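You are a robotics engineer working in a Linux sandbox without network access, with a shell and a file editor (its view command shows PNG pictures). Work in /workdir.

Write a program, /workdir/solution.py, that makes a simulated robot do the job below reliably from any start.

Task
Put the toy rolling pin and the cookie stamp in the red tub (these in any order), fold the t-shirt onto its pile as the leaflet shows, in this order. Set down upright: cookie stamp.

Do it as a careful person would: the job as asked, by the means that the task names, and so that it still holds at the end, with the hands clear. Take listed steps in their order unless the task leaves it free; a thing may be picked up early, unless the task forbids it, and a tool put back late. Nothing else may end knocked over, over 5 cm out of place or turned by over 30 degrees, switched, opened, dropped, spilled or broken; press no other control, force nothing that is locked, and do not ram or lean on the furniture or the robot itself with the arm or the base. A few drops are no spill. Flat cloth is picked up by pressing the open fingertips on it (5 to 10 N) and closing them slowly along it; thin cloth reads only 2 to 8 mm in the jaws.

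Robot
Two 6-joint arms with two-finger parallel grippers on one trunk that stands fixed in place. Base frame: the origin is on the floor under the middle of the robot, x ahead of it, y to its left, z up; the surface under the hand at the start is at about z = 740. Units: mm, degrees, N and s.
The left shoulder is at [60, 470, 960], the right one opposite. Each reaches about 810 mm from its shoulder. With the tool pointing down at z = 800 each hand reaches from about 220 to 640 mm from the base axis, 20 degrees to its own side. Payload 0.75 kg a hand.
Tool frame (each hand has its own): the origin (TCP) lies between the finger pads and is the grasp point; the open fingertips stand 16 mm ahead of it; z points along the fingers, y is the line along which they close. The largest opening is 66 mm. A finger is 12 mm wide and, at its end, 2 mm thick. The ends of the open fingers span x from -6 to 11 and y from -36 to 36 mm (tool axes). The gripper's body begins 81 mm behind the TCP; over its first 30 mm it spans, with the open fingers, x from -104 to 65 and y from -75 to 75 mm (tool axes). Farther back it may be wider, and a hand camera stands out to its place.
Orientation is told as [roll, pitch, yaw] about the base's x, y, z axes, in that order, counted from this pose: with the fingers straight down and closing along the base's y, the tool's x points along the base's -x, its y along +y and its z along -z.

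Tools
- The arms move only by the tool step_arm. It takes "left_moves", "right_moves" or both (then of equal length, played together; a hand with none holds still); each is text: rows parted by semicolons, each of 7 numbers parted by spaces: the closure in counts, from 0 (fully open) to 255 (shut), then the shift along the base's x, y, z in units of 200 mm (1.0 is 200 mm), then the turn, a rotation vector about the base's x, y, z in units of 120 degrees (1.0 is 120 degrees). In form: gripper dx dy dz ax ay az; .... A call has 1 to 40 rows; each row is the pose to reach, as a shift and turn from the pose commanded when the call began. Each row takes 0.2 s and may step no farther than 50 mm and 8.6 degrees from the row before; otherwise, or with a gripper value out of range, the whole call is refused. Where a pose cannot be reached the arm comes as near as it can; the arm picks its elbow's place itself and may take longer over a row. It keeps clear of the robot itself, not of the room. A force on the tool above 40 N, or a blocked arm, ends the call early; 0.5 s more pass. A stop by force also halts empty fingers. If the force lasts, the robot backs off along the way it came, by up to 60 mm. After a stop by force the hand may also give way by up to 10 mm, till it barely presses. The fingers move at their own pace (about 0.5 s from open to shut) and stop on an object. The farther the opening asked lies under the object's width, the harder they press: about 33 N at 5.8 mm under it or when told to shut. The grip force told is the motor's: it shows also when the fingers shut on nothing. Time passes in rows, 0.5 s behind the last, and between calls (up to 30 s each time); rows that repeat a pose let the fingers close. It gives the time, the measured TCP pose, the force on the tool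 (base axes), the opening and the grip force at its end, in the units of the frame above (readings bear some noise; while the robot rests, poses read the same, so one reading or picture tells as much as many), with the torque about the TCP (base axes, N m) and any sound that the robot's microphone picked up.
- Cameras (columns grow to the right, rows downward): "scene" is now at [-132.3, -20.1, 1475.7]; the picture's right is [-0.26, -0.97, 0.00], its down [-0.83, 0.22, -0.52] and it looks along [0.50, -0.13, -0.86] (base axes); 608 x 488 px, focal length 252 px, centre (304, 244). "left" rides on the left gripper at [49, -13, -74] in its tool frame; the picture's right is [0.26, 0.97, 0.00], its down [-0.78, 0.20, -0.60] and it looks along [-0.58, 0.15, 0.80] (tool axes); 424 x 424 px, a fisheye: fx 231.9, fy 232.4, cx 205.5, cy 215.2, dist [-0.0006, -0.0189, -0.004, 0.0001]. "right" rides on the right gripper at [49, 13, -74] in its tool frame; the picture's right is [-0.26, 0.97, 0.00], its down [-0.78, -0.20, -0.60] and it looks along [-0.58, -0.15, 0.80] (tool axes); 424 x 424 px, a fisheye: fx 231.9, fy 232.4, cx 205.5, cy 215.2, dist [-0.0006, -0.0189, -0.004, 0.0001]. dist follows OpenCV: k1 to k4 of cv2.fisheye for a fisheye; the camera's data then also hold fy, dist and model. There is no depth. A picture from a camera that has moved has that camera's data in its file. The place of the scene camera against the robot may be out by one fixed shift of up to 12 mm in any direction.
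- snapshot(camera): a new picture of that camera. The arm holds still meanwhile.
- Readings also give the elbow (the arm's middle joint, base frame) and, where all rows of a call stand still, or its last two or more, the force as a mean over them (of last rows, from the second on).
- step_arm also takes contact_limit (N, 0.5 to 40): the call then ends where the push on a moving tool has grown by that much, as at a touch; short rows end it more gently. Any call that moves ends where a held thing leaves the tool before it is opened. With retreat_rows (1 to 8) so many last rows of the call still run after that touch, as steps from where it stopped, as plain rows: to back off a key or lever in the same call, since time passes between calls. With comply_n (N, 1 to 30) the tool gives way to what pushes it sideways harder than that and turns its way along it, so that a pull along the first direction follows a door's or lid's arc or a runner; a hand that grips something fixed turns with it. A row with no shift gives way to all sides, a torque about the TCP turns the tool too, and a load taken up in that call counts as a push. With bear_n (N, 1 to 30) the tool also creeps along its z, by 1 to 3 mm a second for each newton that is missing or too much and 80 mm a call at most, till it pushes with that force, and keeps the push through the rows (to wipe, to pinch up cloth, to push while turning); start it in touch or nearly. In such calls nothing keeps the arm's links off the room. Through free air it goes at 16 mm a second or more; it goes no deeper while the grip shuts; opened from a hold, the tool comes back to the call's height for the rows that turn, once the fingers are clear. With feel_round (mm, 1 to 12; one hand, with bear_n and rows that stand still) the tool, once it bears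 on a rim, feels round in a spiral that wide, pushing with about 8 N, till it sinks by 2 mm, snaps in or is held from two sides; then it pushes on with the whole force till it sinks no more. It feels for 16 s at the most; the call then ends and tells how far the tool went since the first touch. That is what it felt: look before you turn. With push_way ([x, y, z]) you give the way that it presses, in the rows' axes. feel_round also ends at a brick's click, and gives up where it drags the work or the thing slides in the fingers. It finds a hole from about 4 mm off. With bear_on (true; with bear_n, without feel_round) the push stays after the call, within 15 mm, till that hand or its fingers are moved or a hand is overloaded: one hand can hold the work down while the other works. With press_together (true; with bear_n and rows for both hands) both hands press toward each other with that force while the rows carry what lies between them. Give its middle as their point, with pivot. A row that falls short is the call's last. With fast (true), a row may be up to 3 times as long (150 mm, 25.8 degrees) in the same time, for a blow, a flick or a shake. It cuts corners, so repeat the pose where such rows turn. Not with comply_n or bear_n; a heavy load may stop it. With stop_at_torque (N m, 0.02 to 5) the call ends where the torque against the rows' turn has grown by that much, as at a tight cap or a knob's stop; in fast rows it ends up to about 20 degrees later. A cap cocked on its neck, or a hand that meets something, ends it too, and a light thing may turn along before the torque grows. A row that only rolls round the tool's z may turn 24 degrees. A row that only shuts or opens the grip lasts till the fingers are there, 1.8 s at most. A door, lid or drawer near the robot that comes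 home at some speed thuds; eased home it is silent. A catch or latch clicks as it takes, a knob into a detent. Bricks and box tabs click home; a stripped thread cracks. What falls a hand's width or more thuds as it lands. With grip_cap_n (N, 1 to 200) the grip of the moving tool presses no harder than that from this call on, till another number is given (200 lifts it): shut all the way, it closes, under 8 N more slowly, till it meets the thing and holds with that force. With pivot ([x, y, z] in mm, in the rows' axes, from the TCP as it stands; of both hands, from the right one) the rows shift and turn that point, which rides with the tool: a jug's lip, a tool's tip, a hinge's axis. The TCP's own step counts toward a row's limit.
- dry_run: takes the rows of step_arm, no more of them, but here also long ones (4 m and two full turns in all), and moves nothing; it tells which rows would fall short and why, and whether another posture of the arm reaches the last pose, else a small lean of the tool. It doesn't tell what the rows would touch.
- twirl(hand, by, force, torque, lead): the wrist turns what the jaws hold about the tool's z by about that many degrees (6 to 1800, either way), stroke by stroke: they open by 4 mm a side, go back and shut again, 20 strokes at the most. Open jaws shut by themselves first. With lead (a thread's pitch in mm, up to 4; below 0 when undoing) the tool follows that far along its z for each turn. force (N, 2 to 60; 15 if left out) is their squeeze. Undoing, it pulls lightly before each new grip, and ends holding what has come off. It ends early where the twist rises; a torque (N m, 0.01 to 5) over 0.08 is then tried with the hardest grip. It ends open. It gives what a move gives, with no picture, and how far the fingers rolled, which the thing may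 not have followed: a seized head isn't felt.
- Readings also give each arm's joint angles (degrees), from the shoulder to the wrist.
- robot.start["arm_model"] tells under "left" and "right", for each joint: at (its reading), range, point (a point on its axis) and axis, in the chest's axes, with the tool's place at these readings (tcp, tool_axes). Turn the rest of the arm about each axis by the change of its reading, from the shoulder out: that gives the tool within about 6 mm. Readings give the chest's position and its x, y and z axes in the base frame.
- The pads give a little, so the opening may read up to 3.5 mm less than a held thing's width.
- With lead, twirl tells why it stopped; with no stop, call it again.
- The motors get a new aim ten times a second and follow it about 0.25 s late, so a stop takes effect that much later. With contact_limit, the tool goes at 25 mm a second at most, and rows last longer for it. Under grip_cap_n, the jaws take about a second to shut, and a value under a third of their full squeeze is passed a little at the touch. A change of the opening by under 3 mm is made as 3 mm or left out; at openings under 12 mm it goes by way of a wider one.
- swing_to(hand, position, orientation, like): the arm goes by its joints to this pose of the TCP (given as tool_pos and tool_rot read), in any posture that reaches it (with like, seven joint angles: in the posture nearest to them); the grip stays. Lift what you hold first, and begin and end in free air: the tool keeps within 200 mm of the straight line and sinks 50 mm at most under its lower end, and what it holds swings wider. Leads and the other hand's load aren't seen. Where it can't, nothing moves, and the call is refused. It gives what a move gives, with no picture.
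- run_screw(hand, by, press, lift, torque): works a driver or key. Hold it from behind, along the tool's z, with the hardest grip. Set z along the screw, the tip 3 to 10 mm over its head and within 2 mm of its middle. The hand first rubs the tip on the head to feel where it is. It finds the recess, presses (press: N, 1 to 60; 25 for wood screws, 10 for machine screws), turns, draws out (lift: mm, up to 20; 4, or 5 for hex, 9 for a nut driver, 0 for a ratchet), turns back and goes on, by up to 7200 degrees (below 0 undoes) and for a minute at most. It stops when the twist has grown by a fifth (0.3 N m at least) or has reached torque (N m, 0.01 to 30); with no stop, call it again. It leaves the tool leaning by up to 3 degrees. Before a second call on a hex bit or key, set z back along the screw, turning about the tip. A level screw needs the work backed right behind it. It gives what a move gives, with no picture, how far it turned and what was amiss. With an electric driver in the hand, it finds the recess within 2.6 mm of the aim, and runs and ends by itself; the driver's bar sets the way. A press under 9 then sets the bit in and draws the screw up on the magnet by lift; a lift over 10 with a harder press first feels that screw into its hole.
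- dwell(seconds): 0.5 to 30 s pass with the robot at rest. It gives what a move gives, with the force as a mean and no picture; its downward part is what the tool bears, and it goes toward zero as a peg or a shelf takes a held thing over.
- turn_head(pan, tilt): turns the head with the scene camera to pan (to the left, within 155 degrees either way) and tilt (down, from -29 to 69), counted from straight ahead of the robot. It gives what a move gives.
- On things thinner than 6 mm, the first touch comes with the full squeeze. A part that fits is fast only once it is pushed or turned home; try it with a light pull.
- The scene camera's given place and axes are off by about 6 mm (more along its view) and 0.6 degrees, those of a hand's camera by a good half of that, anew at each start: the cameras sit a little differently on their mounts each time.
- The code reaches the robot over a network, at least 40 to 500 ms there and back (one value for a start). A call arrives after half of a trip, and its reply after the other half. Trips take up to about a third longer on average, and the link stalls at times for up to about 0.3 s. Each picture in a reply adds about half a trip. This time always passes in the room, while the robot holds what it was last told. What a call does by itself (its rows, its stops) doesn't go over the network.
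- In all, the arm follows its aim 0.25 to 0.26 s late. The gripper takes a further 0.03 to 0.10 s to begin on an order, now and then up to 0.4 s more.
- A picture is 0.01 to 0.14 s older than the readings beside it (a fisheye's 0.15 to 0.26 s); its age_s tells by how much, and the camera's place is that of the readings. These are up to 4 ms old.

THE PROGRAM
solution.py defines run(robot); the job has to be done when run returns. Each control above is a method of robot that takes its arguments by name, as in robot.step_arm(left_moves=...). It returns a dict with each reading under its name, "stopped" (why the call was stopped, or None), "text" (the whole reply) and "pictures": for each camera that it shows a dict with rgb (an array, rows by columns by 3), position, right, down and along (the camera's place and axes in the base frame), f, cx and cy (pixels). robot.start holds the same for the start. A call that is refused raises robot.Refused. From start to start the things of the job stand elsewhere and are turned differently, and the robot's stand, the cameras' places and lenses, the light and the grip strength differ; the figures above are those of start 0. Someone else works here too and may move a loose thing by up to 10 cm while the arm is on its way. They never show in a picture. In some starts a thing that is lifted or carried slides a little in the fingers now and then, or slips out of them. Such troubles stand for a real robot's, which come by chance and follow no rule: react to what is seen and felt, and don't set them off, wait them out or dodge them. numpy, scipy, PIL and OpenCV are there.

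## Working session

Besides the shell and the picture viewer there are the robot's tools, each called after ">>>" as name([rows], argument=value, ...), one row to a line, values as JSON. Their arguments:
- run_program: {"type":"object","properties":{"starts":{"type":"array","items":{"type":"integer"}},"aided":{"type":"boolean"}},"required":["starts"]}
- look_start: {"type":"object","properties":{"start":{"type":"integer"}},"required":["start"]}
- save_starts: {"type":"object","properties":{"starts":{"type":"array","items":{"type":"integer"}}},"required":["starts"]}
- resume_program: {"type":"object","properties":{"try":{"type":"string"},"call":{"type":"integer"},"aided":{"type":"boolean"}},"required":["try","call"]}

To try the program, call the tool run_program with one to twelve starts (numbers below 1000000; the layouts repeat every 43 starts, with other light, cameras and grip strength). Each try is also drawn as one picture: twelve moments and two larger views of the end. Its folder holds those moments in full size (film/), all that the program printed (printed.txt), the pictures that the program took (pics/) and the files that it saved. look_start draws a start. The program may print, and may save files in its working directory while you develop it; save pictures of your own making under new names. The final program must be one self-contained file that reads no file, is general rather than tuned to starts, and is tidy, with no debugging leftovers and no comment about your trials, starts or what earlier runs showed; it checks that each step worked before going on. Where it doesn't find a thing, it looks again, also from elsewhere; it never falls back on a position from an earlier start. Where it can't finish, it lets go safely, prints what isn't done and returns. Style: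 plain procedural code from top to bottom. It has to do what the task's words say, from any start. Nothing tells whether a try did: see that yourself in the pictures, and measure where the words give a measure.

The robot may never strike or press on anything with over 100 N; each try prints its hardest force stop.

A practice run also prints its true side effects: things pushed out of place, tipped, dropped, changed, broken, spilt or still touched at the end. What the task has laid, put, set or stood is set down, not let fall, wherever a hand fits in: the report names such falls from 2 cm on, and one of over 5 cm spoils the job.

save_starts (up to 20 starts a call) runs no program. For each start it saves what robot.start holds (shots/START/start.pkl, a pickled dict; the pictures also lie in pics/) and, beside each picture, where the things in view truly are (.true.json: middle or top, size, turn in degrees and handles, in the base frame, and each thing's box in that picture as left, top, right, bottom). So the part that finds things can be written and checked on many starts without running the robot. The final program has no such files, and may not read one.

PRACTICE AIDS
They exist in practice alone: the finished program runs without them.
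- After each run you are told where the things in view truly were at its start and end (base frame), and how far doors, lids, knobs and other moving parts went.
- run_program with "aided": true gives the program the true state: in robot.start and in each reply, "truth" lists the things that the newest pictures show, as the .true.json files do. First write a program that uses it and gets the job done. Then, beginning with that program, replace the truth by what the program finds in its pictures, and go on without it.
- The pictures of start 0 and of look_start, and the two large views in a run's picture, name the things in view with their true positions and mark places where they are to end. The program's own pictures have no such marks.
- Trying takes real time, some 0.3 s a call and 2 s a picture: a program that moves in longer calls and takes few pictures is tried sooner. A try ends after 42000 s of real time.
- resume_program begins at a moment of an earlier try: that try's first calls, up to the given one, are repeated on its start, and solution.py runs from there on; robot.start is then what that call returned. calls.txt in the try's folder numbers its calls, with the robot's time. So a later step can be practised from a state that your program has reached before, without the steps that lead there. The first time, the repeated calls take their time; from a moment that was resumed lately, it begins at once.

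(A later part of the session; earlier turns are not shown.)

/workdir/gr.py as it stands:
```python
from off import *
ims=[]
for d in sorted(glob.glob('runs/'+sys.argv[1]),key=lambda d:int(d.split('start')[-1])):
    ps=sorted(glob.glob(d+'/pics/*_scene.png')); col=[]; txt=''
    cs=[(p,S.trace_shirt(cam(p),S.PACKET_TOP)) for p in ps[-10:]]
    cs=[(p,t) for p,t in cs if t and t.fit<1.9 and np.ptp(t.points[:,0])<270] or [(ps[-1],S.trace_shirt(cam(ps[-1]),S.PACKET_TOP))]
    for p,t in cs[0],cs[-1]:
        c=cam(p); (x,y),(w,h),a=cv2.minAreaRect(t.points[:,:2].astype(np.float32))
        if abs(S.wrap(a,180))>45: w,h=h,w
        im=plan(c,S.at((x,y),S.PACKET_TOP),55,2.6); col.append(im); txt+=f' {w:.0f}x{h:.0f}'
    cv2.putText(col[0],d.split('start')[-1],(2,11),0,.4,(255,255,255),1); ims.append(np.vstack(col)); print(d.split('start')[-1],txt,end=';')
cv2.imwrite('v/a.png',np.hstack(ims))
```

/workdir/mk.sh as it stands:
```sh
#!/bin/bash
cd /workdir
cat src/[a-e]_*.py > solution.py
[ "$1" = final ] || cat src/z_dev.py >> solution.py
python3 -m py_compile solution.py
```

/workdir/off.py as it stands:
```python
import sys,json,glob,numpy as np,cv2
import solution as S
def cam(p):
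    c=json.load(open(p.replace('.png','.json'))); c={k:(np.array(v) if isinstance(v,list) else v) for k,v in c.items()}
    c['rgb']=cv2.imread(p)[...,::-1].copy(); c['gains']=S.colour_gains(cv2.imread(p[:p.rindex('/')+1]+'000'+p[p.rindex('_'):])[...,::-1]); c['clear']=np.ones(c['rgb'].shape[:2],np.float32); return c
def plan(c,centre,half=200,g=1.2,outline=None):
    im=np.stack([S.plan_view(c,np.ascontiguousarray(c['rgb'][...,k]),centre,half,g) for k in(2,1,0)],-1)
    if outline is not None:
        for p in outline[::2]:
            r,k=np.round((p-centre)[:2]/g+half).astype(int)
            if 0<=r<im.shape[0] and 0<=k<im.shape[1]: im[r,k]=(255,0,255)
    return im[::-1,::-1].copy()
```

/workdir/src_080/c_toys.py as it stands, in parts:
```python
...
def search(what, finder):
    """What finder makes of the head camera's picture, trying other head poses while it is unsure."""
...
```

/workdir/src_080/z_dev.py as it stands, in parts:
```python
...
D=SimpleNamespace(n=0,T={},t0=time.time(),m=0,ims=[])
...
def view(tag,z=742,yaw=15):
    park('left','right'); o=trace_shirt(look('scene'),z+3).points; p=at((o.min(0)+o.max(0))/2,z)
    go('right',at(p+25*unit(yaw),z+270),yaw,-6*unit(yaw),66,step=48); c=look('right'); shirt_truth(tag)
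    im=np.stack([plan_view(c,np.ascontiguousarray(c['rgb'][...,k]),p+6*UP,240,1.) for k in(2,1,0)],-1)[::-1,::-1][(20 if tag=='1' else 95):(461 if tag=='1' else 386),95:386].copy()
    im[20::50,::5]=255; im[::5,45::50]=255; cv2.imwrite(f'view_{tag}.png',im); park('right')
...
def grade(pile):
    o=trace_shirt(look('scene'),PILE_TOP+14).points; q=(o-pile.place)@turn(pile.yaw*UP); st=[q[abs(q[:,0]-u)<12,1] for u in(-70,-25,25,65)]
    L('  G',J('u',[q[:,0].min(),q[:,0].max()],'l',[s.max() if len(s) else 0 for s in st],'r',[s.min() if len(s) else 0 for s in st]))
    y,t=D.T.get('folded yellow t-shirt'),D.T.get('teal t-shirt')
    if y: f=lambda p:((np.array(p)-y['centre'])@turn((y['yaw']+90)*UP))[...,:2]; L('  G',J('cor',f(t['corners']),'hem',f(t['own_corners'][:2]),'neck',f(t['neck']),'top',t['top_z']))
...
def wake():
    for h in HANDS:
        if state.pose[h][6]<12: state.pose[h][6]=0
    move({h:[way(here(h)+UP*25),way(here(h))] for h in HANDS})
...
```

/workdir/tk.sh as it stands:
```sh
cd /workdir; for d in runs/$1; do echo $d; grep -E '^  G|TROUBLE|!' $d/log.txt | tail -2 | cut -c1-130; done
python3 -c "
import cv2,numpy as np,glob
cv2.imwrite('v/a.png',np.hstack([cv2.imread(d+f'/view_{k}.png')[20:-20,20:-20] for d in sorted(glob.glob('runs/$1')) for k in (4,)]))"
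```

>>> run_program(starts=[173,176,178,179,182,184,190,194,196,198,199,201])

```text
start 173: the program ran to its end; ended at 241 s after 124 calls; force stops 0; side effects: none; picture: runs/081_start173/film.png
truly, at the start (base frame, mm): toy rolling pin middle [272.0, 189.0, 756.0], turned -98.0 degrees; kid tub top [455.0, 260.0, 744.0], turned -90.0 degrees; cookie stamp middle [387.0, 145.0, 771.0], turned -105.0 degrees; teal t-shirt middle [455.0, -90.0, 742.0], its own corners (two of the hem, then the upper outer ends) [[237.0, 43.0, 742.0], [264.0, -257.0, 743.0], [576.0, -310.0, 743.0], [536.0, 149.0, 743.0]], the middle of its top edge [634.0, -74.0, 742.0], 100% lying open; red tub middle [455.0, 260.0, 762.0], turned -90.0 degrees
truly, at the end (base frame, mm): toy rolling pin middle [458.0, 245.0, 760.0], turned 4.0 degrees; kid tub top [455.0, 257.0, 744.0], turned -90.0 degrees; cookie stamp middle [389.0, 273.0, 775.0], turned -91.0 degrees; teal t-shirt middle [378.0, -448.0, 797.0], its own corners (two of the hem, then the upper outer ends) [[453.0, -433.0, 786.0], [455.0, -472.0, 794.0], [410.0, -418.0, 803.0], [433.0, -493.0, 807.0]], the middle of its top edge [467.0, -416.0, 790.0], 26% lying open; jam tart middle [315.0, -665.0, 750.0], turned -90.0 degrees; chocolate brownie middle [405.0, -665.0, 751.0], turned -95.0 degrees; honey bun middle [315.0, -750.0, 752.0], turned -90.0 degrees; cake square middle [405.0, -750.0, 752.0], turned -86.0 degrees; folded yellow t-shirt middle [390.0, -447.0, 770.0], turned -83.0 degrees; folded pink t-shirt middle [393.0, -447.0, 750.0], turned -84.0 degrees; hexagon cake middle [295.0, 660.0, 758.0], turned -90.0 degrees; red tub middle [455.0, 257.0, 762.0], turned -90.0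 degrees; white pastry box inner wall middle [390.0, -852.0, 741.0], turned to 0.0 degrees (shut 90.0, open 0.0); white pastry box wall top middle [390.0, -879.0, 741.0], turned to -0.0 degrees (shut 90.0, open 0.0); birthday candle middle [424.0, 720.0, 775.0], turned -90.0 degrees; white pastry box right front ear middle [284.0, -906.0, 741.0], turned to -0.0 degrees (shut 90.0, open 0.0)
truly, parts that move: white pastry box inner wall turns from 90 (shut) to 0 (open) degrees: 0 at the start, 0 to 0 on the way, 0 at the end; white pastry box wall top turns from 90 (shut) to 0 (open) degrees: -0 at the start, -0 to -0 on the way, -0 at the end; white pastry box right front ear turns from 90 (shut) to 0 (open) degrees: -0 at the start, -0 to -0 on the way, -0 at the end; white pastry box front wall turns from 90 (shut) to 0 (open) degrees: -0 at the start, -0 to -0 on the way, -0 at the end

start 176: the program ran to its end; ended at 348 s after 145 calls; force stops 0; side effects: none; picture: runs/081_start176/film.png
truly, at the start (base frame, mm): toy rolling pin middle [311.0, 80.0, 756.0], turned -94.0 degrees; kid tub top [505.0, 110.0, 744.0], turned -90.0 degrees; cookie stamp middle [308.0, -57.0, 771.0], turned -105.0 degrees; teal t-shirt middle [505.0, -240.0, 742.0], its own corners (two of the hem, then the upper outer ends) [[287.0, -107.0, 742.0], [314.0, -407.0, 743.0], [626.0, -460.0, 743.0], [586.0, -1.0, 743.0]], the middle of its top edge [684.0, -224.0, 742.0], 100% lying open; red tub middle [505.0, 110.0, 762.0], turned -90.0 degrees
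truly, at the end (base frame, mm): toy rolling pin middle [509.0, 99.0, 760.0], turned 5.0 degrees; kid tub top [505.0, 109.0, 744.0], turned -90.0 degrees; cookie stamp middle [440.0, 126.0, 775.0], turned -82.0 degrees; teal t-shirt middle [399.0, -602.0, 795.0], its own corners (two of the hem, then the upper outer ends) [[501.0, -598.0, 792.0], [479.0, -669.0, 791.0], [447.0, -600.0, 793.0], [425.0, -668.0, 799.0]], the middle of its top edge [496.0, -599.0, 802.0], 27% lying open; folded yellow t-shirt middle [399.0, -606.0, 770.0], turned -97.0 degrees; hexagon cake middle [345.0, 510.0, 758.0], turned -90.0 degrees; folded pink t-shirt middle [403.0, -611.0, 750.0], turned -98.0 degrees; hexagon cake middle [345.0, 600.0, 758.0], turned -90.0 degrees; birthday candle middle [474.0, 570.0, 775.0], turned -90.0 degrees; jam tart middle [365.0, -815.0, 750.0], turned -90.0 degrees; low wooden block middle [450.0, 620.0, 753.0], turned -90.0 degrees; chocolate brownie middle [455.0, -815.0, 751.0], turned -95.0 degrees; honey bun middle [365.0, -900.0, 752.0], turned -90.0 degrees; t-shirt leaflet middle [649.0, -698.0, 873.0], turned -91.0 degrees; cake square middle [455.0, -900.0, 752.0], turned -86.0 degrees
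truly, parts that move: white pastry box inner wall turns from 90 (shut) to 0 (open) degrees: 0 at the start, 0 to 0 on the way, 0 at the end; white pastry box wall top turns from 90 (shut) to 0 (open) degrees: -0 at the start, -0 to -0 on the way, -0 at the end

start 178: the program ran to its end; ended at 295 s after 134 calls; force stops 0; side effects: none; picture: runs/081_start178/film.png
truly, at the start (base frame, mm): toy rolling pin middle [342.0, 103.0, 756.0], turned -90.0 degrees; kid tub top [505.0, 210.0, 744.0], turned -90.0 degrees; cookie stamp middle [452.0, 52.0, 771.0], turned -78.0 degrees; teal t-shirt middle [505.0, -140.0, 742.0], its own corners (two of the hem, then the upper outer ends) [[287.0, -7.0, 742.0], [314.0, -307.0, 743.0], [626.0, -360.0, 743.0], [586.0, 99.0, 743.0]], the middle of its top edge [684.0, -124.0, 742.0], 100% lying open; folded yellow t-shirt middle [431.0, -462.0, 770.0], turned -110.0 degrees; red tub middle [505.0, 210.0, 762.0], turned -90.0 degrees; folded pink t-shirt middle [434.0, -460.0, 750.0], turned -112.0 degrees
truly, at the end (base frame, mm): toy rolling pin middle [513.0, 192.0, 760.0], turned 6.0 degrees; kid tub top [505.0, 203.0, 744.0], turned -89.0 degrees; cookie stamp middle [440.0, 214.0, 775.0], turned -63.0 degrees; teal t-shirt middle [420.0, -452.0, 795.0], its own corners (two of the hem, then the upper outer ends) [[490.0, -467.0, 792.0], [484.0, -516.0, 786.0], [465.0, -440.0, 804.0], [451.0, -508.0, 801.0]], the middle of its top edge [504.0, -494.0, 782.0], 27% lying open; jam tart middle [365.0, -715.0, 750.0], turned -90.0 degrees; hexagon cake middle [345.0, 610.0, 758.0], turned -90.0 degrees; chocolate brownie middle [455.0, -715.0, 751.0], turned -95.0 degrees; folded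 yellow t-shirt middle [427.0, -452.0, 770.0], turned -112.0 degrees; honey bun middle [365.0, -800.0, 752.0], turned -90.0 degrees; folded pink t-shirt middle [426.0, -458.0, 750.0], turned -112.0 degrees; cake square middle [455.0, -800.0, 752.0], turned -86.0 degrees; hexagon cake middle [345.0, 700.0, 758.0], turned -90.0 degrees; red tub middle [505.0, 203.0, 762.0], turned -89.0 degrees; low wooden block middle [450.0, 720.0, 753.0], turned -90.0 degrees; white pastry box inner wall middle [440.0, -902.0, 741.0], turned to 0.0 degrees (shut 90.0, open 0.0); white pastry box right front ear middle [334.0, -956.0, 741.0], turned to -0.0 degrees (shut 90.0, open 0.0)
truly, parts that move: white pastry box inner wall turns from 90 (shut) to 0 (open) degrees: 0 at the start, 0 to 0 on the way, 0 at the end; white pastry box right front ear turns from 90 (shut) to 0 (open) degrees: -0 at the start, -0 to -0 on the way, -0 at the end; white pastry box wall top turns from 90 (shut) to 0 (open) degrees: -0 at the start, -0 to -0 on the way, -0 at the end; white pastry box front wall turns from 90 (shut) to 0 (open) degrees: -0 at the start, -0 to -0 on the way, -0 at the end

start 179: the program ran to its end; ended at 332 s after 148 calls; force stops 0; side effects: none; picture: runs/081_start179/film.png
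truly, at the start (base frame, mm): toy rolling pin middle [317.0, 130.0, 756.0], turned -86.0 degrees; kid tub top [505.0, 210.0, 744.0], turned -90.0 degrees; cookie stamp middle [448.0, 100.0, 771.0], turned -117.0 degrees; teal t-shirt middle [505.0, -140.0, 742.0], its own corners (two of the hem, then the upper outer ends) [[287.0, -7.0, 742.0], [314.0, -307.0, 743.0], [626.0, -360.0, 743.0], [586.0, 99.0, 743.0]], the middle of its top edge [684.0, -124.0, 742.0], 100% lying open; red tub middle [505.0, 210.0, 762.0], turned -90.0 degrees
truly, at the end (base frame, mm): toy rolling pin middle [503.0, 187.0, 760.0], turned 4.0 degrees; kid tub top [505.0, 203.0, 744.0], turned -89.0 degrees; cookie stamp middle [440.0, 219.0, 775.0], turned -105.0 degrees; teal t-shirt middle [408.0, -520.0, 796.0], its own corners (two of the hem, then the upper outer ends) [[487.0, -536.0, 790.0], [465.0, -562.0, 791.0], [425.0, -550.0, 799.0], [445.0, -575.0, 814.0]], the middle of its top edge [506.0, -536.0, 787.0], 26% lying open; jam tart middle [365.0, -715.0, 750.0], turned -90.0 degrees; folded yellow t-shirt middle [427.0, -529.0, 770.0], turned -104.0 degrees; folded pink t-shirt middle [430.0, -534.0, 750.0], turned -104.0 degrees; hexagon cake middle [345.0, 610.0, 758.0], turned -90.0 degrees; chocolate brownie middle [455.0, -715.0, 751.0], turned -95.0 degrees; honey bun middle [365.0, -800.0, 752.0], turned -90.0 degrees; cake square middle [455.0, -800.0, 752.0], turned -86.0 degrees; hexagon cake middle [345.0, 700.0, 758.0], turned -90.0 degrees; red tub middle [505.0, 203.0, 762.0], turned -89.0 degrees; birthday candle middle [474.0, 720.0, 775.0], turned -90.0 degrees; white pastry box inner wall middle [440.0, -902.0, 741.0], turned to 0.0 degrees (shut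 90.0, open 0.0); low wooden block middle [450.0, 720.0, 753.0], turned -90.0 degrees
truly, parts that move: white pastry box inner wall turns from 90 (shut) to 0 (open) degrees: 0 at the start, 0 to 0 on the way, 0 at the end; white pastry box right front ear turns from 90 (shut) to 0 (open) degrees: -0 at the start, -0 to -0 on the way, -0 at the end; white pastry box wall top turns from 90 (shut) to 0 (open) degrees: -0 at the start, -0 to -0 on the way, -0 at the end; white pastry box front wall turns from 90 (shut) to 0 (open) degrees: -0 at the start, -0 to -0 on the way, -0 at the end

start 182: the program ran to its end; ended at 317 s after 156 calls; force stops 0; side effects: none; picture: runs/081_start182/film.png
truly, at the start (base frame, mm): toy rolling pin middle [327.0, 166.0, 756.0], turned 119.0 degrees; kid tub top [505.0, 160.0, 744.0], turned -90.0 degrees; cookie stamp middle [368.0, 19.0, 771.0], turned -51.0 degrees; teal t-shirt middle [505.0, -190.0, 742.0], its own corners (two of the hem, then the upper outer ends) [[287.0, -57.0, 742.0], [314.0, -357.0, 743.0], [626.0, -410.0, 743.0], [586.0, 49.0, 743.0]], the middle of its top edge [684.0, -174.0, 742.0], 100% lying open; red tub middle [505.0, 160.0, 762.0], turned -90.0 degrees
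truly, at the end (base frame, mm): toy rolling pin middle [503.0, 139.0, 760.0], turned -176.0 degrees; kid tub top [505.0, 155.0, 744.0], turned -90.0 degrees; cookie stamp middle [439.0, 170.0, 775.0], turned -33.0 degrees; teal t-shirt middle [414.0, -583.0, 794.0], its own corners (two of the hem, then the upper outer ends) [[503.0, -547.0, 783.0], [490.0, -625.0, 789.0], [465.0, -582.0, 790.0], [471.0, -622.0, 800.0]], the middle of its top edge [511.0, -596.0, 782.0], 29% lying open; folded yellow t-shirt middle [415.0, -583.0, 770.0], turned -92.0 degrees; hexagon cake middle [345.0, 560.0, 758.0], turned -90.0 degrees; folded pink t-shirt middle [420.0, -587.0, 750.0], turned -92.0 degrees; jam tart middle [365.0, -765.0, 750.0], turned -90.0 degrees; chocolate brownie middle [455.0, -765.0, 751.0], turned -95.0 degrees; hexagon cake middle [345.0, 650.0, 758.0], turned -90.0 degrees; birthday candle middle [474.0, 620.0, 775.0], turned -90.0 degrees; honey bun middle [365.0, -850.0, 752.0], turned -90.0 degrees; birthday candle middle [474.0, 670.0, 775.0], turned -90.0 degrees; cake square middle [455.0, -850.0, 752.0], turned -86.0 degrees; low wooden block middle [450.0, 670.0, 753.0], turned -90.0 degrees; red tub middle [505.0, 155.0, 762.0], turned -90.0 degrees
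truly, parts that move: white pastry box inner wall turns from 90 (shut) to 0 (open) degrees: 0 at the start, 0 to 0 on the way, 0 at the end; white pastry box wall top turns from 90 (shut) to 0 (open) degrees: -0 at the start, -0 to -0 on the way, -0 at the end; white pastry box front wall turns from 90 (shut) to 0 (open) degrees: -0 at the start, -0 to -0 on the way, -0 at the end; white pastry box right front ear turns from 90 (shut) to 0 (open) degrees: -0 at the start, -0 to -0 on the way, -0 at the end

start 184: the program ran to its end; ended at 340 s after 153 calls; force stops 0; side effects: none; picture: runs/081_start184/film.png
truly, at the start (base frame, mm): toy rolling pin middle [366.0, 127.0, 756.0], turned -103.0 degrees; kid tub top [555.0, 160.0, 744.0], turned -90.0 degrees; cookie stamp middle [504.0, -1.0, 771.0], turned -79.0 degrees; teal t-shirt middle [555.0, -190.0, 742.0], its own corners (two of the hem, then the upper outer ends) [[337.0, -57.0, 742.0], [364.0, -357.0, 743.0], [676.0, -410.0, 743.0], [636.0, 49.0, 743.0]], the middle of its top edge [734.0, -174.0, 742.0], 100% lying open; folded yellow t-shirt middle [458.0, -587.0, 770.0], turned -84.0 degrees; folded pink t-shirt middle [463.0, -579.0, 750.0], turned -87.0 degrees; red tub middle [555.0, 160.0, 762.0], turned -90.0 degrees
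truly, at the end (base frame, mm): toy rolling pin middle [561.0, 147.0, 760.0], turned 5.0 degrees; kid tub top [556.0, 154.0, 744.0], turned -90.0 degrees; cookie stamp middle [488.0, 170.0, 775.0], turned -68.0 degrees; teal t-shirt middle [442.0, -586.0, 795.0], its own corners (two of the hem, then the upper outer ends) [[506.0, -547.0, 782.0], [518.0, -615.0, 793.0], [499.0, -577.0, 791.0], [498.0, -611.0, 802.0]], the middle of its top edge [527.0, -561.0, 785.0], 29% lying open; folded yellow t-shirt middle [455.0, -584.0, 770.0], turned -80.0 degrees; hexagon cake middle [395.0, 560.0, 758.0], turned -90.0 degrees; folded pink t-shirt middle [459.0, -584.0, 750.0], turned -80.0 degrees; jam tart middle [415.0, -765.0, 750.0], turned -90.0 degrees; hexagon cake middle [395.0, 650.0, 758.0], turned -90.0 degrees; chocolate brownie middle [505.0, -765.0, 751.0], turned -95.0 degrees; honey bun middle [415.0, -850.0, 752.0], turned -90.0 degrees; low wooden block middle [500.0, 670.0, 753.0], turned -90.0 degrees; cake square middle [505.0, -850.0, 752.0], turned -86.0 degrees
truly, parts that move: white pastry box inner wall turns from 90 (shut) to 0 (open) degrees: 0 at the start, 0 to 0 on the way, 0 at the end; white pastry box front wall turns from 90 (shut) to 0 (open) degrees: -0 at the start, -0 to -0 on the way, -0 at the end; white pastry box right front ear turns from 90 (shut) to 0 (open) degrees: -0 at the start, -0 to -0 on the way, -0 at the end

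start 190: the program ran to its end; ended at 297 s after 140 calls; force stops 0; side effects: none; picture: runs/081_start190/film.png
truly, at the start (base frame, mm): toy rolling pin middle [367.0, 173.0, 756.0], turned -107.0 degrees; kid tub top [555.0, 160.0, 744.0], turned -90.0 degrees; cookie stamp middle [426.0, -8.0, 771.0], turned -118.0 degrees; teal t-shirt middle [555.0, -190.0, 742.0], its own corners (two of the hem, then the upper outer ends) [[337.0, -57.0, 742.0], [364.0, -357.0, 743.0], [676.0, -410.0, 743.0], [636.0, 49.0, 743.0]], the middle of its top edge [734.0, -174.0, 742.0], 100% lying open; red tub middle [555.0, 160.0, 762.0], turned -90.0 degrees
truly, at the end (base frame, mm): toy rolling pin middle [563.0, 143.0, 760.0], turned 5.0 degrees; kid tub top [555.0, 157.0, 744.0], turned -90.0 degrees; cookie stamp middle [489.0, 169.0, 775.0], turned -99.0 degrees; teal t-shirt middle [427.0, -543.0, 795.0], its own corners (two of the hem, then the upper outer ends) [[510.0, -491.0, 784.0], [504.0, -567.0, 787.0], [475.0, -557.0, 792.0], [485.0, -571.0, 801.0]], the middle of its top edge [523.0, -538.0, 782.0], 28% lying open; folded yellow t-shirt middle [433.0, -546.0, 770.0], turned -87.0 degrees; hexagon cake middle [395.0, 560.0, 758.0], turned -90.0 degrees; folded pink t-shirt middle [439.0, -548.0, 750.0], turned -87.0 degrees; jam tart middle [415.0, -765.0, 750.0], turned -90.0 degrees; hexagon cake middle [395.0, 650.0, 758.0], turned -90.0 degrees; chocolate brownie middle [505.0, -765.0, 751.0], turned -95.0 degrees; honey bun middle [415.0, -850.0, 752.0], turned -90.0 degrees; cake square middle [505.0, -850.0, 752.0], turned -86.0 degrees; low wooden block middle [500.0, 670.0, 753.0], turned -90.0 degrees; t-shirt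 leaflet middle [719.0, -663.0, 873.0], turned -97.0 degrees
truly, parts that move: white pastry box inner wall turns from 90 (shut) to 0 (open) degrees: 0 at the start, 0 to 0 on the way, 0 at the end; white pastry box wall top turns from 90 (shut) to 0 (open) degrees: -0 at the start, -0 to -0 on the way, -0 at the end; white pastry box front wall turns from 90 (shut) to 0 (open) degrees: -0 at the start, -0 to -0 on the way, -0 at the end

start 194: the program ran to its end; ended at 335 s after 157 calls; force stops 0; side effects: none; picture: runs/081_start194/film.png
truly, at the start (base frame, mm): toy rolling pin middle [304.0, 53.0, 756.0], turned -83.0 degrees; kid tub top [505.0, 110.0, 744.0], turned -90.0 degrees; cookie stamp middle [483.0, 0.0, 771.0], turned -78.0 degrees; teal t-shirt middle [505.0, -240.0, 742.0], its own corners (two of the hem, then the upper outer ends) [[287.0, -107.0, 742.0], [314.0, -407.0, 743.0], [626.0, -460.0, 743.0], [586.0, -1.0, 743.0]], the middle of its top edge [684.0, -224.0, 742.0], 100% lying open; red tub middle [505.0, 110.0, 762.0], turned -90.0 degrees
truly, at the end (base frame, mm): toy rolling pin middle [508.0, 89.0, 760.0], turned 5.0 degrees; kid tub top [507.0, 103.0, 744.0], turned -90.0 degrees; cookie stamp middle [440.0, 114.0, 775.0], turned -72.0 degrees; teal t-shirt middle [394.0, -627.0, 795.0], its own corners (two of the hem, then the upper outer ends) [[456.0, -616.0, 793.0], [463.0, -701.0, 784.0], [462.0, -653.0, 786.0], [449.0, -655.0, 794.0]], the middle of its top edge [494.0, -635.0, 798.0], 29% lying open; folded yellow t-shirt middle [400.0, -618.0, 770.0], turned -97.0 degrees; hexagon cake middle [345.0, 510.0, 758.0], turned -90.0 degrees; folded pink t-shirt middle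 [406.0, -624.0, 750.0], turned -97.0 degrees; jam tart middle [365.0, -815.0, 750.0], turned -90.0 degrees; low wooden block middle [450.0, 620.0, 753.0], turned -90.0 degrees; chocolate brownie middle [455.0, -815.0, 751.0], turned -95.0 degrees; honey bun middle [365.0, -900.0, 752.0], turned -90.0 degrees; cake square middle [455.0, -900.0, 752.0], turned -86.0 degrees; t-shirt leaflet middle [681.0, -711.0, 873.0], turned -81.0 degrees
truly, parts that move: white pastry box inner wall turns from 90 (shut) to 0 (open) degrees: 0 at the start, 0 to 0 on the way, 0 at the end; white pastry box wall top turns from 90 (shut) to 0 (open) degrees: -0 at the start, -0 to -0 on the way, -0 at the end; white pastry box front wall turns from 90 (shut) to 0 (open) degrees: -0 at the start, -0 to -0 on the way, -0 at the end; white pastry box right front ear turns from 90 (shut) to 0 (open) degrees: -0 at the start, -0 to -0 on the way, -0 at the end

start 196: the program ran to its end; ended at 289 s after 145 calls; force stops 0; side effects: none; picture: runs/081_start196/film.png
truly, at the start (base frame, mm): toy rolling pin middle [324.0, 165.0, 756.0], turned -95.0 degrees; kid tub top [505.0, 160.0, 744.0], turned -90.0 degrees; cookie stamp middle [403.0, 23.0, 771.0], turned -72.0 degrees; teal t-shirt middle [505.0, -189.0, 742.0], its own corners (two of the hem, then the upper outer ends) [[287.0, -57.0, 742.0], [314.0, -357.0, 743.0], [626.0, -410.0, 743.0], [585.0, 49.0, 743.0]], the middle of its top edge [684.0, -174.0, 742.0], 100% lying open; red tub middle [505.0, 160.0, 762.0], turned -90.0 degrees
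truly, at the end (base frame, mm): toy rolling pin middle [508.0, 139.0, 760.0], turned 7.0 degrees; kid tub top [505.0, 154.0, 744.0], turned -89.0 degrees; cookie stamp middle [443.0, 167.0, 775.0], turned -56.0 degrees; teal t-shirt middle [389.0, -526.0, 797.0], its own corners (two of the hem, then the upper outer ends) [[487.0, -482.0, 781.0], [437.0, -576.0, 790.0], [427.0, -531.0, 791.0], [450.0, -566.0, 801.0]], the middle of its top edge [485.0, -539.0, 782.0], 26% lying open; folded yellow t-shirt middle [395.0, -533.0, 770.0], turned -93.0 degrees; hexagon cake middle [345.0, 560.0, 758.0], turned -90.0 degrees; folded pink t-shirt middle [401.0, -537.0, 750.0], turned -94.0 degrees; jam tart middle [365.0, -765.0, 750.0], turned -90.0 degrees; chocolate brownie middle [455.0, -765.0, 751.0], turned -95.0 degrees; hexagon cake middle [345.0, 650.0, 758.0], turned -90.0 degrees; honey bun middle [365.0, -850.0, 752.0], turned -90.0 degrees; cake square middle [455.0, -850.0, 752.0], turned -86.0 degrees; low wooden block middle [450.0, 670.0, 753.0], turned -90.0 degrees; t-shirt leaflet middle [677.0, -688.0, 873.0], turned -92.0 degrees; red tub middle [505.0, 154.0, 762.0], turned -89.0 degrees; white pastry box inner wall middle [440.0, -951.0, 741.0], turned to 0.0 degrees (shut 90.0, open 0.0)
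truly, parts that move: white pastry box inner wall turns from 90 (shut) to 0 (open) degrees: 0 at the start, 0 to 0 on the way, 0 at the end; white pastry box wall top turns from 90 (shut) to 0 (open) degrees: -0 at the start, -0 to -0 on the way, -0 at the end

start 198: the program ran to its end; ended at 236 s after 120 calls; force stops 0; side effects: none; picture: runs/081_start198/film.png
truly, at the start (base frame, mm): toy rolling pin middle [313.0, 90.0, 756.0], turned -92.0 degrees; kid tub top [505.0, 210.0, 744.0], turned -90.0 degrees; cookie stamp middle [445.0, 102.0, 771.0], turned -78.0 degrees; teal t-shirt middle [505.0, -139.0, 742.0], its own corners (two of the hem, then the upper outer ends) [[287.0, -7.0, 742.0], [314.0, -307.0, 743.0], [626.0, -360.0, 743.0], [585.0, 99.0, 743.0]], the middle of its top edge [684.0, -124.0, 742.0], 100% lying open; red tub middle [505.0, 210.0, 762.0], turned -90.0 degrees; folded yellow t-shirt middle [403.0, -456.0, 770.0], turned -99.0 degrees; folded pink t-shirt middle [408.0, -452.0, 750.0], turned -102.0 degrees
truly, at the end (base frame, mm): toy rolling pin middle [509.0, 192.0, 760.0], turned 3.0 degrees; kid tub top [505.0, 205.0, 744.0], turned -90.0 degrees; cookie stamp middle [441.0, 219.0, 775.0], turned -67.0 degrees; teal t-shirt middle [394.0, -445.0, 796.0], its own corners (two of the hem, then the upper outer ends) [[478.0, -424.0, 785.0], [448.0, -480.0, 786.0], [451.0, -458.0, 784.0], [423.0, -498.0, 807.0]], the middle of its top edge [493.0, -449.0, 789.0], 29% lying open; jam tart middle [365.0, -715.0, 750.0], turned -90.0 degrees; hexagon cake middle [345.0, 610.0, 758.0], turned -90.0 degrees; folded yellow t-shirt middle [405.0, -444.0, 770.0], turned -100.0 degrees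; chocolate brownie middle [455.0, -715.0, 751.0], turned -95.0 degrees; honey bun middle [365.0, -800.0, 752.0], turned -90.0 degrees; folded pink t-shirt middle [409.0, -450.0, 750.0], turned -100.0 degrees; cake square middle [455.0, -800.0, 752.0], turned -86.0 degrees; hexagon cake middle [345.0, 700.0, 758.0], turned -90.0 degrees; birthday candle middle [474.0, 670.0, 775.0], turned -90.0 degrees; t-shirt leaflet middle [649.0, -613.0, 873.0], turned -91.0 degrees; low wooden block middle [450.0, 720.0, 753.0], turned -90.0 degrees; red tub middle [505.0, 205.0, 762.0], turned -90.0 degrees
truly, parts that move: white pastry box inner wall turns from 90 (shut) to 0 (open) degrees: 0 at the start, 0 to 0 on the way, 0 at the end; white pastry box right front ear turns from 90 (shut) to 0 (open) degrees: -0 at the start, -0 to -0 on the way, -0 at the end; white pastry box wall top turns from 90 (shut) to 0 (open) degrees: -0 at the start, -0 to -0 on the way, -0 at the end; white pastry box front wall turns from 90 (shut) to 0 (open) degrees: -0 at the start, -0 to -0 on the way, -0 at the end

start 199: the program ran to its end; ended at 375 s after 181 calls; force stops 1, the hardest at 40 N; side effects: none; picture: runs/081_start199/film.png
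truly, at the start (base frame, mm): toy rolling pin middle [357.0, 127.0, 756.0], turned -95.0 degrees; kid tub top [555.0, 160.0, 744.0], turned -90.0 degrees; cookie stamp middle [508.0, 2.0, 771.0], turned -89.0 degrees; teal t-shirt middle [555.0, -189.0, 742.0], its own corners (two of the hem, then the upper outer ends) [[337.0, -57.0, 742.0], [364.0, -357.0, 743.0], [676.0, -410.0, 743.0], [635.0, 49.0, 743.0]], the middle of its top edge [734.0, -174.0, 742.0], 100% lying open; red tub middle [555.0, 160.0, 762.0], turned -90.0 degrees
truly, at the end (base frame, mm): toy rolling pin middle [560.0, 153.0, 760.0], turned 5.0 degrees; kid tub top [556.0, 157.0, 744.0], turned -89.0 degrees; cookie stamp middle [486.0, 177.0, 775.0], turned -76.0 degrees; teal t-shirt middle [527.0, -566.0, 792.0], its own corners (two of the hem, then the upper outer ends) [[587.0, -478.0, 784.0], [649.0, -592.0, 786.0], [561.0, -551.0, 786.0], [592.0, -557.0, 789.0]], the middle of its top edge [615.0, -520.0, 783.0], 30% lying open; hexagon cake middle [395.0, 560.0, 758.0], turned -90.0 degrees; jam tart middle [415.0, -765.0, 750.0], turned -90.0 degrees; folded yellow t-shirt middle [530.0, -564.0, 770.0], turned -65.0 degrees; hexagon cake middle [395.0, 650.0, 758.0], turned -90.0 degrees; folded pink t-shirt middle [534.0, -565.0, 750.0], turned -64.0 degrees; chocolate brownie middle [505.0, -765.0, 751.0], turned -95.0 degrees; honey bun middle [415.0, -850.0, 752.0], turned -90.0 degrees; cake square middle [505.0, -850.0, 752.0], turned -86.0 degrees; low wooden block middle [500.0, 670.0, 753.0], turned -90.0 degrees
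truly, parts that move: white pastry box inner wall turns from 90 (shut) to 0 (open) degrees: 0 at the start, 0 to 0 on the way, 0 at the end; white pastry box wall top turns from 90 (shut) to 0 (open) degrees: -0 at the start, -0 to -0 on the way, -0 at the end; white pastry box left front ear turns from 90 (shut) to 0 (open) degrees: -0 at the start, -0 to -0 on the way, -0 at the end

start 201: the program ran to its end; ended at 344 s after 155 calls; force stops 0; side effects: none; picture: runs/081_start201/film.png
truly, at the start (base frame, mm): toy rolling pin middle [347.0, 122.0, 756.0], turned -91.0 degrees; kid tub top [555.0, 160.0, 744.0], turned -90.0 degrees; cookie stamp middle [417.0, -14.0, 771.0], turned -85.0 degrees; teal t-shirt middle [555.0, -190.0, 742.0], its own corners (two of the hem, then the upper outer ends) [[337.0, -57.0, 742.0], [364.0, -357.0, 743.0], [676.0, -410.0, 743.0], [636.0, 49.0, 743.0]], the middle of its top edge [734.0, -174.0, 742.0], 100% lying open; red tub middle [555.0, 160.0, 762.0], turned -90.0 degrees
truly, at the end (base frame, mm): toy rolling pin middle [556.0, 149.0, 760.0], turned 4.0 degrees; kid tub top [555.0, 160.0, 744.0], turned -90.0 degrees; cookie stamp middle [489.0, 176.0, 775.0], turned -66.0 degrees; teal t-shirt middle [496.0, -565.0, 796.0], its own corners (two of the hem, then the upper outer ends) [[584.0, -569.0, 788.0], [575.0, -633.0, 788.0], [531.0, -567.0, 791.0], [528.0, -619.0, 800.0]], the middle of its top edge [583.0, -595.0, 789.0], 26% lying open; hexagon cake middle [395.0, 560.0, 758.0], turned -90.0 degrees; jam tart middle [415.0, -765.0, 750.0], turned -90.0 degrees; folded yellow t-shirt middle [504.0, -567.0, 770.0], turned -106.0 degrees; folded pink t-shirt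 middle [506.0, -573.0, 750.0], turned -106.0 degrees; hexagon cake middle [395.0, 650.0, 758.0], turned -90.0 degrees; chocolate brownie middle [505.0, -765.0, 751.0], turned -95.0 degrees; honey bun middle [415.0, -850.0, 752.0], turned -90.0 degrees; cake square middle [505.0, -850.0, 752.0], turned -86.0 degrees; low wooden block middle [500.0, 670.0, 753.0], turned -90.0 degrees
truly, parts that move: white pastry box inner wall turns from 90 (shut) to 0 (open) degrees: 0 at the start, 0 to 0 on the way, 0 at the end; white pastry box wall top turns from 90 (shut) to 0 (open) degrees: -0 at the start, -0 to -0 on the way, -0 at the end; white pastry box front wall turns from 90 (shut) to 0 (open) degrees: -0 at the start, -0 to -0 on the way, -0 at the end; white pastry box right front ear turns from 90 (shut) to 0 (open) degrees: -0 at the start, -0 to -0 on the way, -0 at the end
```

```bash
cd /workdir && cmp solution.py runs/081_start199/solution.py; python3 gr.py '081_*'; echo; cat runs/081_*/printed.txt; tail -62 runs/081_start199/calls.txt | awk '{printf "%s:%s%s ",$1,$2,($4=="snapshot"?"*":"")}'
```

```text
173  189x186 190x193;176  193x185 198x189;178  191x193 193x184;179  201x175 204x176;182  193x201 194x207;184  197x196 201x212;190  193x192 197x194;194  200x224 208x204;196  196x183 194x182;198  191x190 193x192;199  195x202 192x225;201  193x186 196x184;
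120:251.7 121:253.1 122:253.9 123:254.8 124:258.8 125:262.5 126:262.6* 127:262.9* 128:266.7 129:266.8* 130:267.0* 131:269.0 132:271.2 133:276.1 134:278.6 135:282.3 136:282.4* 137:286.0 138:287.4 139:288.3 140:289.1 141:294.3 142:297.2 143:297.4* 144:300.6 145:302.0 146:302.9 147:303.7 148:308.9 149:311.8 150:311.9* 151:315.1 152:316.5 153:317.3 154:322.7 155:325.6 156:325.7* 157:328.9 158:330.3 159:331.1 160:332.0 161:336.4 162:339.2 163:339.4* 164:342.4 165:343.8 166:344.6 167:346.3 168:349.6 169:349.7* 170:352.9 171:354.3 172:355.1 173:359.6 174:362.2 175:362.3* 176:365.3 177:366.7 178:367.6 179:372.0 180:374.6 181:374.8* 
```

View /workdir/v/a.png

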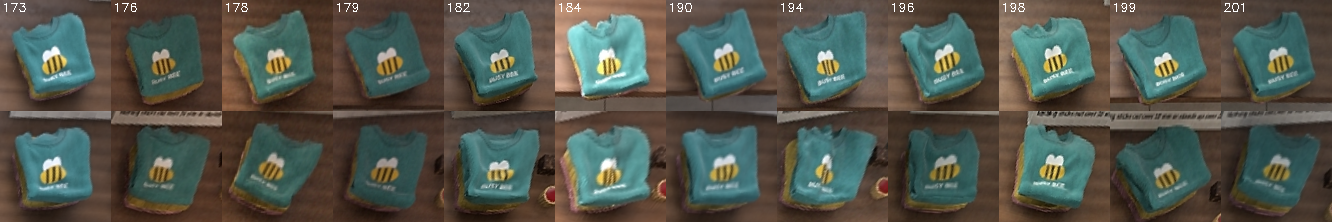

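```bash
cd /workdir && ./mk.sh && for k in a b; do cat > q/$k <<'E'
wake(); view('4',795); y=D.T['folded yellow t-shirt']; grade(SimpleNamespace(place=np.array(y['centre']),yaw=y['yaw']+90))
E
done; python3 wid.py '081_*' | tail -13 | head -7 | cut -c1-130
```

```text
sd   [ 5.  6.  5.  6.  5.  6.  5.  6.  6.  6.  8.  7. 10.  8. 10.  9. 11.]
corr [ 0.17 -0.25  0.25 -0.19  0.28 -0.11  0.29 -0.16  0.07  0.29  0.61  0.24  0.68  0.17  0.72  0.27  1.  ]
corr widths [-0.19  0.01  0.17  0.1   1.  ]
081_start194 [ 73.  85.  72.  89.  70.  88.  71.  84.  76.  96.  91. 100. 104. 104. 111. 106. 219.]
081_start199 [ 72.  87.  73.  90.  71.  89.  74.  87.  78.  98.  90.  98. 102.  94. 110.  94. 213.]
081_start190 [ 73.  83.  74.  90.  73.  88.  77.  86.  82.  90.  89.  85. 101.  82. 110.  82. 202.]
081_start182 [ 78.  80.  77.  87.  75.  83.  76.  81.  80.  82.  94.  83. 110.  86. 110.  89. 200.]
```

>>> resume_program(try="081_start194", call=157, aided=true)

```text
start 194: the program ran to its end; ended at 341 s after 9 calls; force stops 0; side effects: none; picture: runs/082_start194/film.png
truly, at the start (base frame, mm): toy rolling pin middle [304.0, 53.0, 756.0], turned -83.0 degrees; kid tub top [505.0, 110.0, 744.0], turned -90.0 degrees; cookie stamp middle [483.0, 0.0, 771.0], turned -78.0 degrees; teal t-shirt middle [505.0, -240.0, 742.0], its own corners (two of the hem, then the upper outer ends) [[287.0, -107.0, 742.0], [314.0, -407.0, 743.0], [626.0, -460.0, 743.0], [586.0, -1.0, 743.0]], the middle of its top edge [684.0, -224.0, 742.0], 100% lying open; red tub middle [505.0, 110.0, 762.0], turned -90.0 degrees
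truly, at the end (base frame, mm): toy rolling pin middle [508.0, 89.0, 760.0], turned 5.0 degrees; kid tub top [507.0, 103.0, 744.0], turned -90.0 degrees; cookie stamp middle [440.0, 114.0, 775.0], turned -72.0 degrees; teal t-shirt middle [394.0, -627.0, 795.0], its own corners (two of the hem, then the upper outer ends) [[456.0, -616.0, 793.0], [463.0, -701.0, 784.0], [462.0, -653.0, 786.0], [449.0, -655.0, 794.0]], the middle of its top edge [494.0, -635.0, 798.0], 29% lying open; folded yellow t-shirt middle [400.0, -618.0, 770.0], turned -97.0 degrees; hexagon cake middle [345.0, 510.0, 758.0], turned -90.0 degrees; folded pink t-shirt middle [406.0, -624.0, 750.0], turned -97.0 degrees; hexagon cake middle [345.0, 600.0, 758.0], turned -90.0 degrees; jam tart middle [365.0, -815.0, 750.0], turned -90.0 degrees; low wooden block middle [450.0, 620.0, 753.0], turned -90.0 degrees; chocolate brownie middle [455.0, -815.0, 751.0], turned -95.0 degrees; honey bun middle [365.0, -900.0, 752.0], turned -90.0 degrees; cake square middle [455.0, -900.0, 752.0], turned -86.0 degrees; t-shirt leaflet middle [681.0, -711.0, 873.0], turned -81.0 degrees
truly, parts that move: white pastry box inner wall turns from 90 (shut) to 0 (open) degrees: 0 at the start, 0 to 0 on the way, 0 at the end; white pastry box wall top turns from 90 (shut) to 0 (open) degrees: -0 at the start, -0 to -0 on the way, -0 at the end; white pastry box front wall turns from 90 (shut) to 0 (open) degrees: -0 at the start, -0 to -0 on the way, -0 at the end
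```

>>> resume_program(try="081_start199", call=181, aided=true)

```text
start 199: the program ran to its end; ended at 382 s after 9 calls; force stops 1, the hardest at 40 N; side effects: none; picture: runs/083_start199/film.png
truly, at the start (base frame, mm): toy rolling pin middle [357.0, 127.0, 756.0], turned -95.0 degrees; kid tub top [555.0, 160.0, 744.0], turned -90.0 degrees; cookie stamp middle [508.0, 2.0, 771.0], turned -89.0 degrees; teal t-shirt middle [555.0, -189.0, 742.0], its own corners (two of the hem, then the upper outer ends) [[337.0, -57.0, 742.0], [364.0, -357.0, 743.0], [676.0, -410.0, 743.0], [635.0, 49.0, 743.0]], the middle of its top edge [734.0, -174.0, 742.0], 100% lying open; red tub middle [555.0, 160.0, 762.0], turned -90.0 degrees
truly, at the end (base frame, mm): toy rolling pin middle [560.0, 153.0, 760.0], turned 5.0 degrees; kid tub top [556.0, 157.0, 744.0], turned -89.0 degrees; cookie stamp middle [486.0, 177.0, 775.0], turned -76.0 degrees; teal t-shirt middle [527.0, -566.0, 792.0], its own corners (two of the hem, then the upper outer ends) [[587.0, -478.0, 784.0], [649.0, -592.0, 786.0], [561.0, -551.0, 786.0], [592.0, -557.0, 789.0]], the middle of its top edge [615.0, -520.0, 783.0], 30% lying open; hexagon cake middle [395.0, 560.0, 758.0], turned -90.0 degrees; jam tart middle [415.0, -765.0, 750.0], turned -90.0 degrees; folded yellow t-shirt middle [530.0, -564.0, 770.0], turned -65.0 degrees; hexagon cake middle [395.0, 650.0, 758.0], turned -90.0 degrees; folded pink t-shirt middle [534.0, -565.0, 750.0], turned -64.0 degrees; chocolate brownie middle [505.0, -765.0, 751.0], turned -95.0 degrees; honey bun middle [415.0, -850.0, 752.0], turned -90.0 degrees; low wooden block middle [500.0, 670.0, 753.0],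 turned -90.0 degrees; cake square middle [505.0, -850.0, 752.0], turned -86.0 degrees
truly, parts that move: white pastry box inner wall turns from 90 (shut) to 0 (open) degrees: 0 at the start, 0 to 0 on the way, 0 at the end; white pastry box wall top turns from 90 (shut) to 0 (open) degrees: -0 at the start, -0 to -0 on the way, -0 at the end; white pastry box left front ear turns from 90 (shut) to 0 (open) degrees: -0 at the start, -0 to -0 on the way, -0 at the end
```

```bash
cd /workdir && bash tk.sh '08[23]_*'
```

```text
runs/082_start194
  G u [-98,110] l [88,86,80,86] r [-85,-96,-111,-117]
  G cor [[-87,-81],[65,-119],[83,76],[-96,76]] hem [[55,9],[73,-75]] neck [95,-5] top 822
runs/083_start199
  G u [-98,97] l [103,108,109,116] r [-95,-97,-108,-103]
  G cor [[-92,80],[-88,-84],[86,-94],[75,106]] hem [[88,54],[96,-76]] neck [96,4] top 823
```

View /workdir/v/a.png

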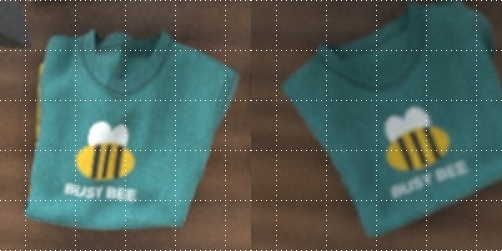

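```bash
cd /workdir && ls q; python3 - <<'E'
import glob,re,json,numpy as np
R=[]
for f in sorted(glob.glob('runs/050_*/log.txt')+glob.glob('runs/066_*/log.txt')):
    t=open(f).read(); a=re.search(r'G u (\S+) l (\S+) r (\S+)',t); b=re.search(r'G cor (\S+)',t)
    if a and b:
        l,r=json.loads(a[2]),json.loads(a[3]); c=np.array(json.loads(b[1])); R.append((max(l),c[:,1].max(),-min(r),-c[:,1].min()))
R=np.array(R); print(len(R)); print('left',sorted((R[:,0]-R[:,1]).tolist())); print('right',sorted((R[:,2]-R[:,3]).tolist()))
print('true l',np.percentile(R[:,1],[0,50,100]),'true r',np.percentile(R[:,3],[0,50,100]))
L=open('runs/081_start194/calls.txt').read().split('\n'); ps=sorted(glob.glob('runs/081_start194/pics/*.png'))[3:]
print([(l.split()[0],p.split('/')[-1][:-4]) for l,p in list(zip([l for l in L if 'snapshot' in l],ps))[-12:]])
E
echo 'calibrate()' > q/a
```

```text
21
left [1, 3, 3, 5, 6, 7, 7, 7, 7, 7, 8, 8, 9, 10, 10, 13, 13, 13, 16, 16, 19]
right [-10, -7, -7, 0, 4, 4, 4, 6, 6, 6, 7, 7, 8, 8, 8, 11, 13, 13, 15, 15, 33]
true l [ 76.  85. 100.] true r [ 73.  87. 110.]
[('105', '126_scene'), ('107', '128_left'), ('108', '129_right'), ('117', '140_scene'), ('120', '143_scene'), ('123', '146_scene'), ('127', '151_scene'), ('133', '157_scene'), ('139', '163_scene'), ('145', '169_scene'), ('151', '175_scene'), ('157', '181_scene')]
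```

>>> run_program(starts=[194], aided=true)

```text
start 194: the program ran to its end; ended at 24 s after 12 calls; force stops 0; side effects: none; picture: runs/084_start194/film.png
truly, at the start (base frame, mm): toy rolling pin middle [304.0, 53.0, 756.0], turned -83.0 degrees; kid tub top [505.0, 110.0, 744.0], turned -90.0 degrees; cookie stamp middle [483.0, 0.0, 771.0], turned -78.0 degrees; teal t-shirt middle [505.0, -240.0, 742.0], its own corners (two of the hem, then the upper outer ends) [[287.0, -107.0, 742.0], [314.0, -407.0, 743.0], [626.0, -460.0, 743.0], [586.0, -1.0, 743.0]], the middle of its top edge [684.0, -224.0, 742.0], 100% lying open; red tub middle [505.0, 110.0, 762.0], turned -90.0 degrees
truly, at the end (base frame, mm): toy rolling pin middle [304.0, 53.0, 756.0], turned -83.0 degrees; kid tub top [505.0, 110.0, 744.0], turned -90.0 degrees; cookie stamp middle [483.0, 0.0, 771.0], turned -78.0 degrees; teal t-shirt middle [505.0, -240.0, 742.0], its own corners (two of the hem, then the upper outer ends) [[287.0, -107.0, 742.0], [314.0, -407.0, 743.0], [626.0, -460.0, 743.0], [586.0, -1.0, 743.0]], the middle of its top edge [684.0, -224.0, 742.0], 100% lying open; folded yellow t-shirt middle [406.0, -635.0, 770.0], turned -101.0 degrees; hexagon cake middle [345.0, 510.0, 758.0], turned -90.0 degrees; folded pink t-shirt middle [411.0, -631.0, 750.0], turned -103.0 degrees; jam tart middle [365.0, -815.0, 750.0], turned -90.0 degrees; low wooden block middle [450.0, 620.0, 753.0], turned -90.0 degrees; chocolate brownie middle [455.0, -815.0, 751.0], turned -95.0 degrees; honey bun middle [365.0, -900.0, 752.0], turned -90.0 degrees; cake square middle [455.0, -900.0, 752.0], turned -86.0 degrees; t-shirt leaflet middle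 [681.0, -711.0, 873.0], turned -81.0 degrees
```

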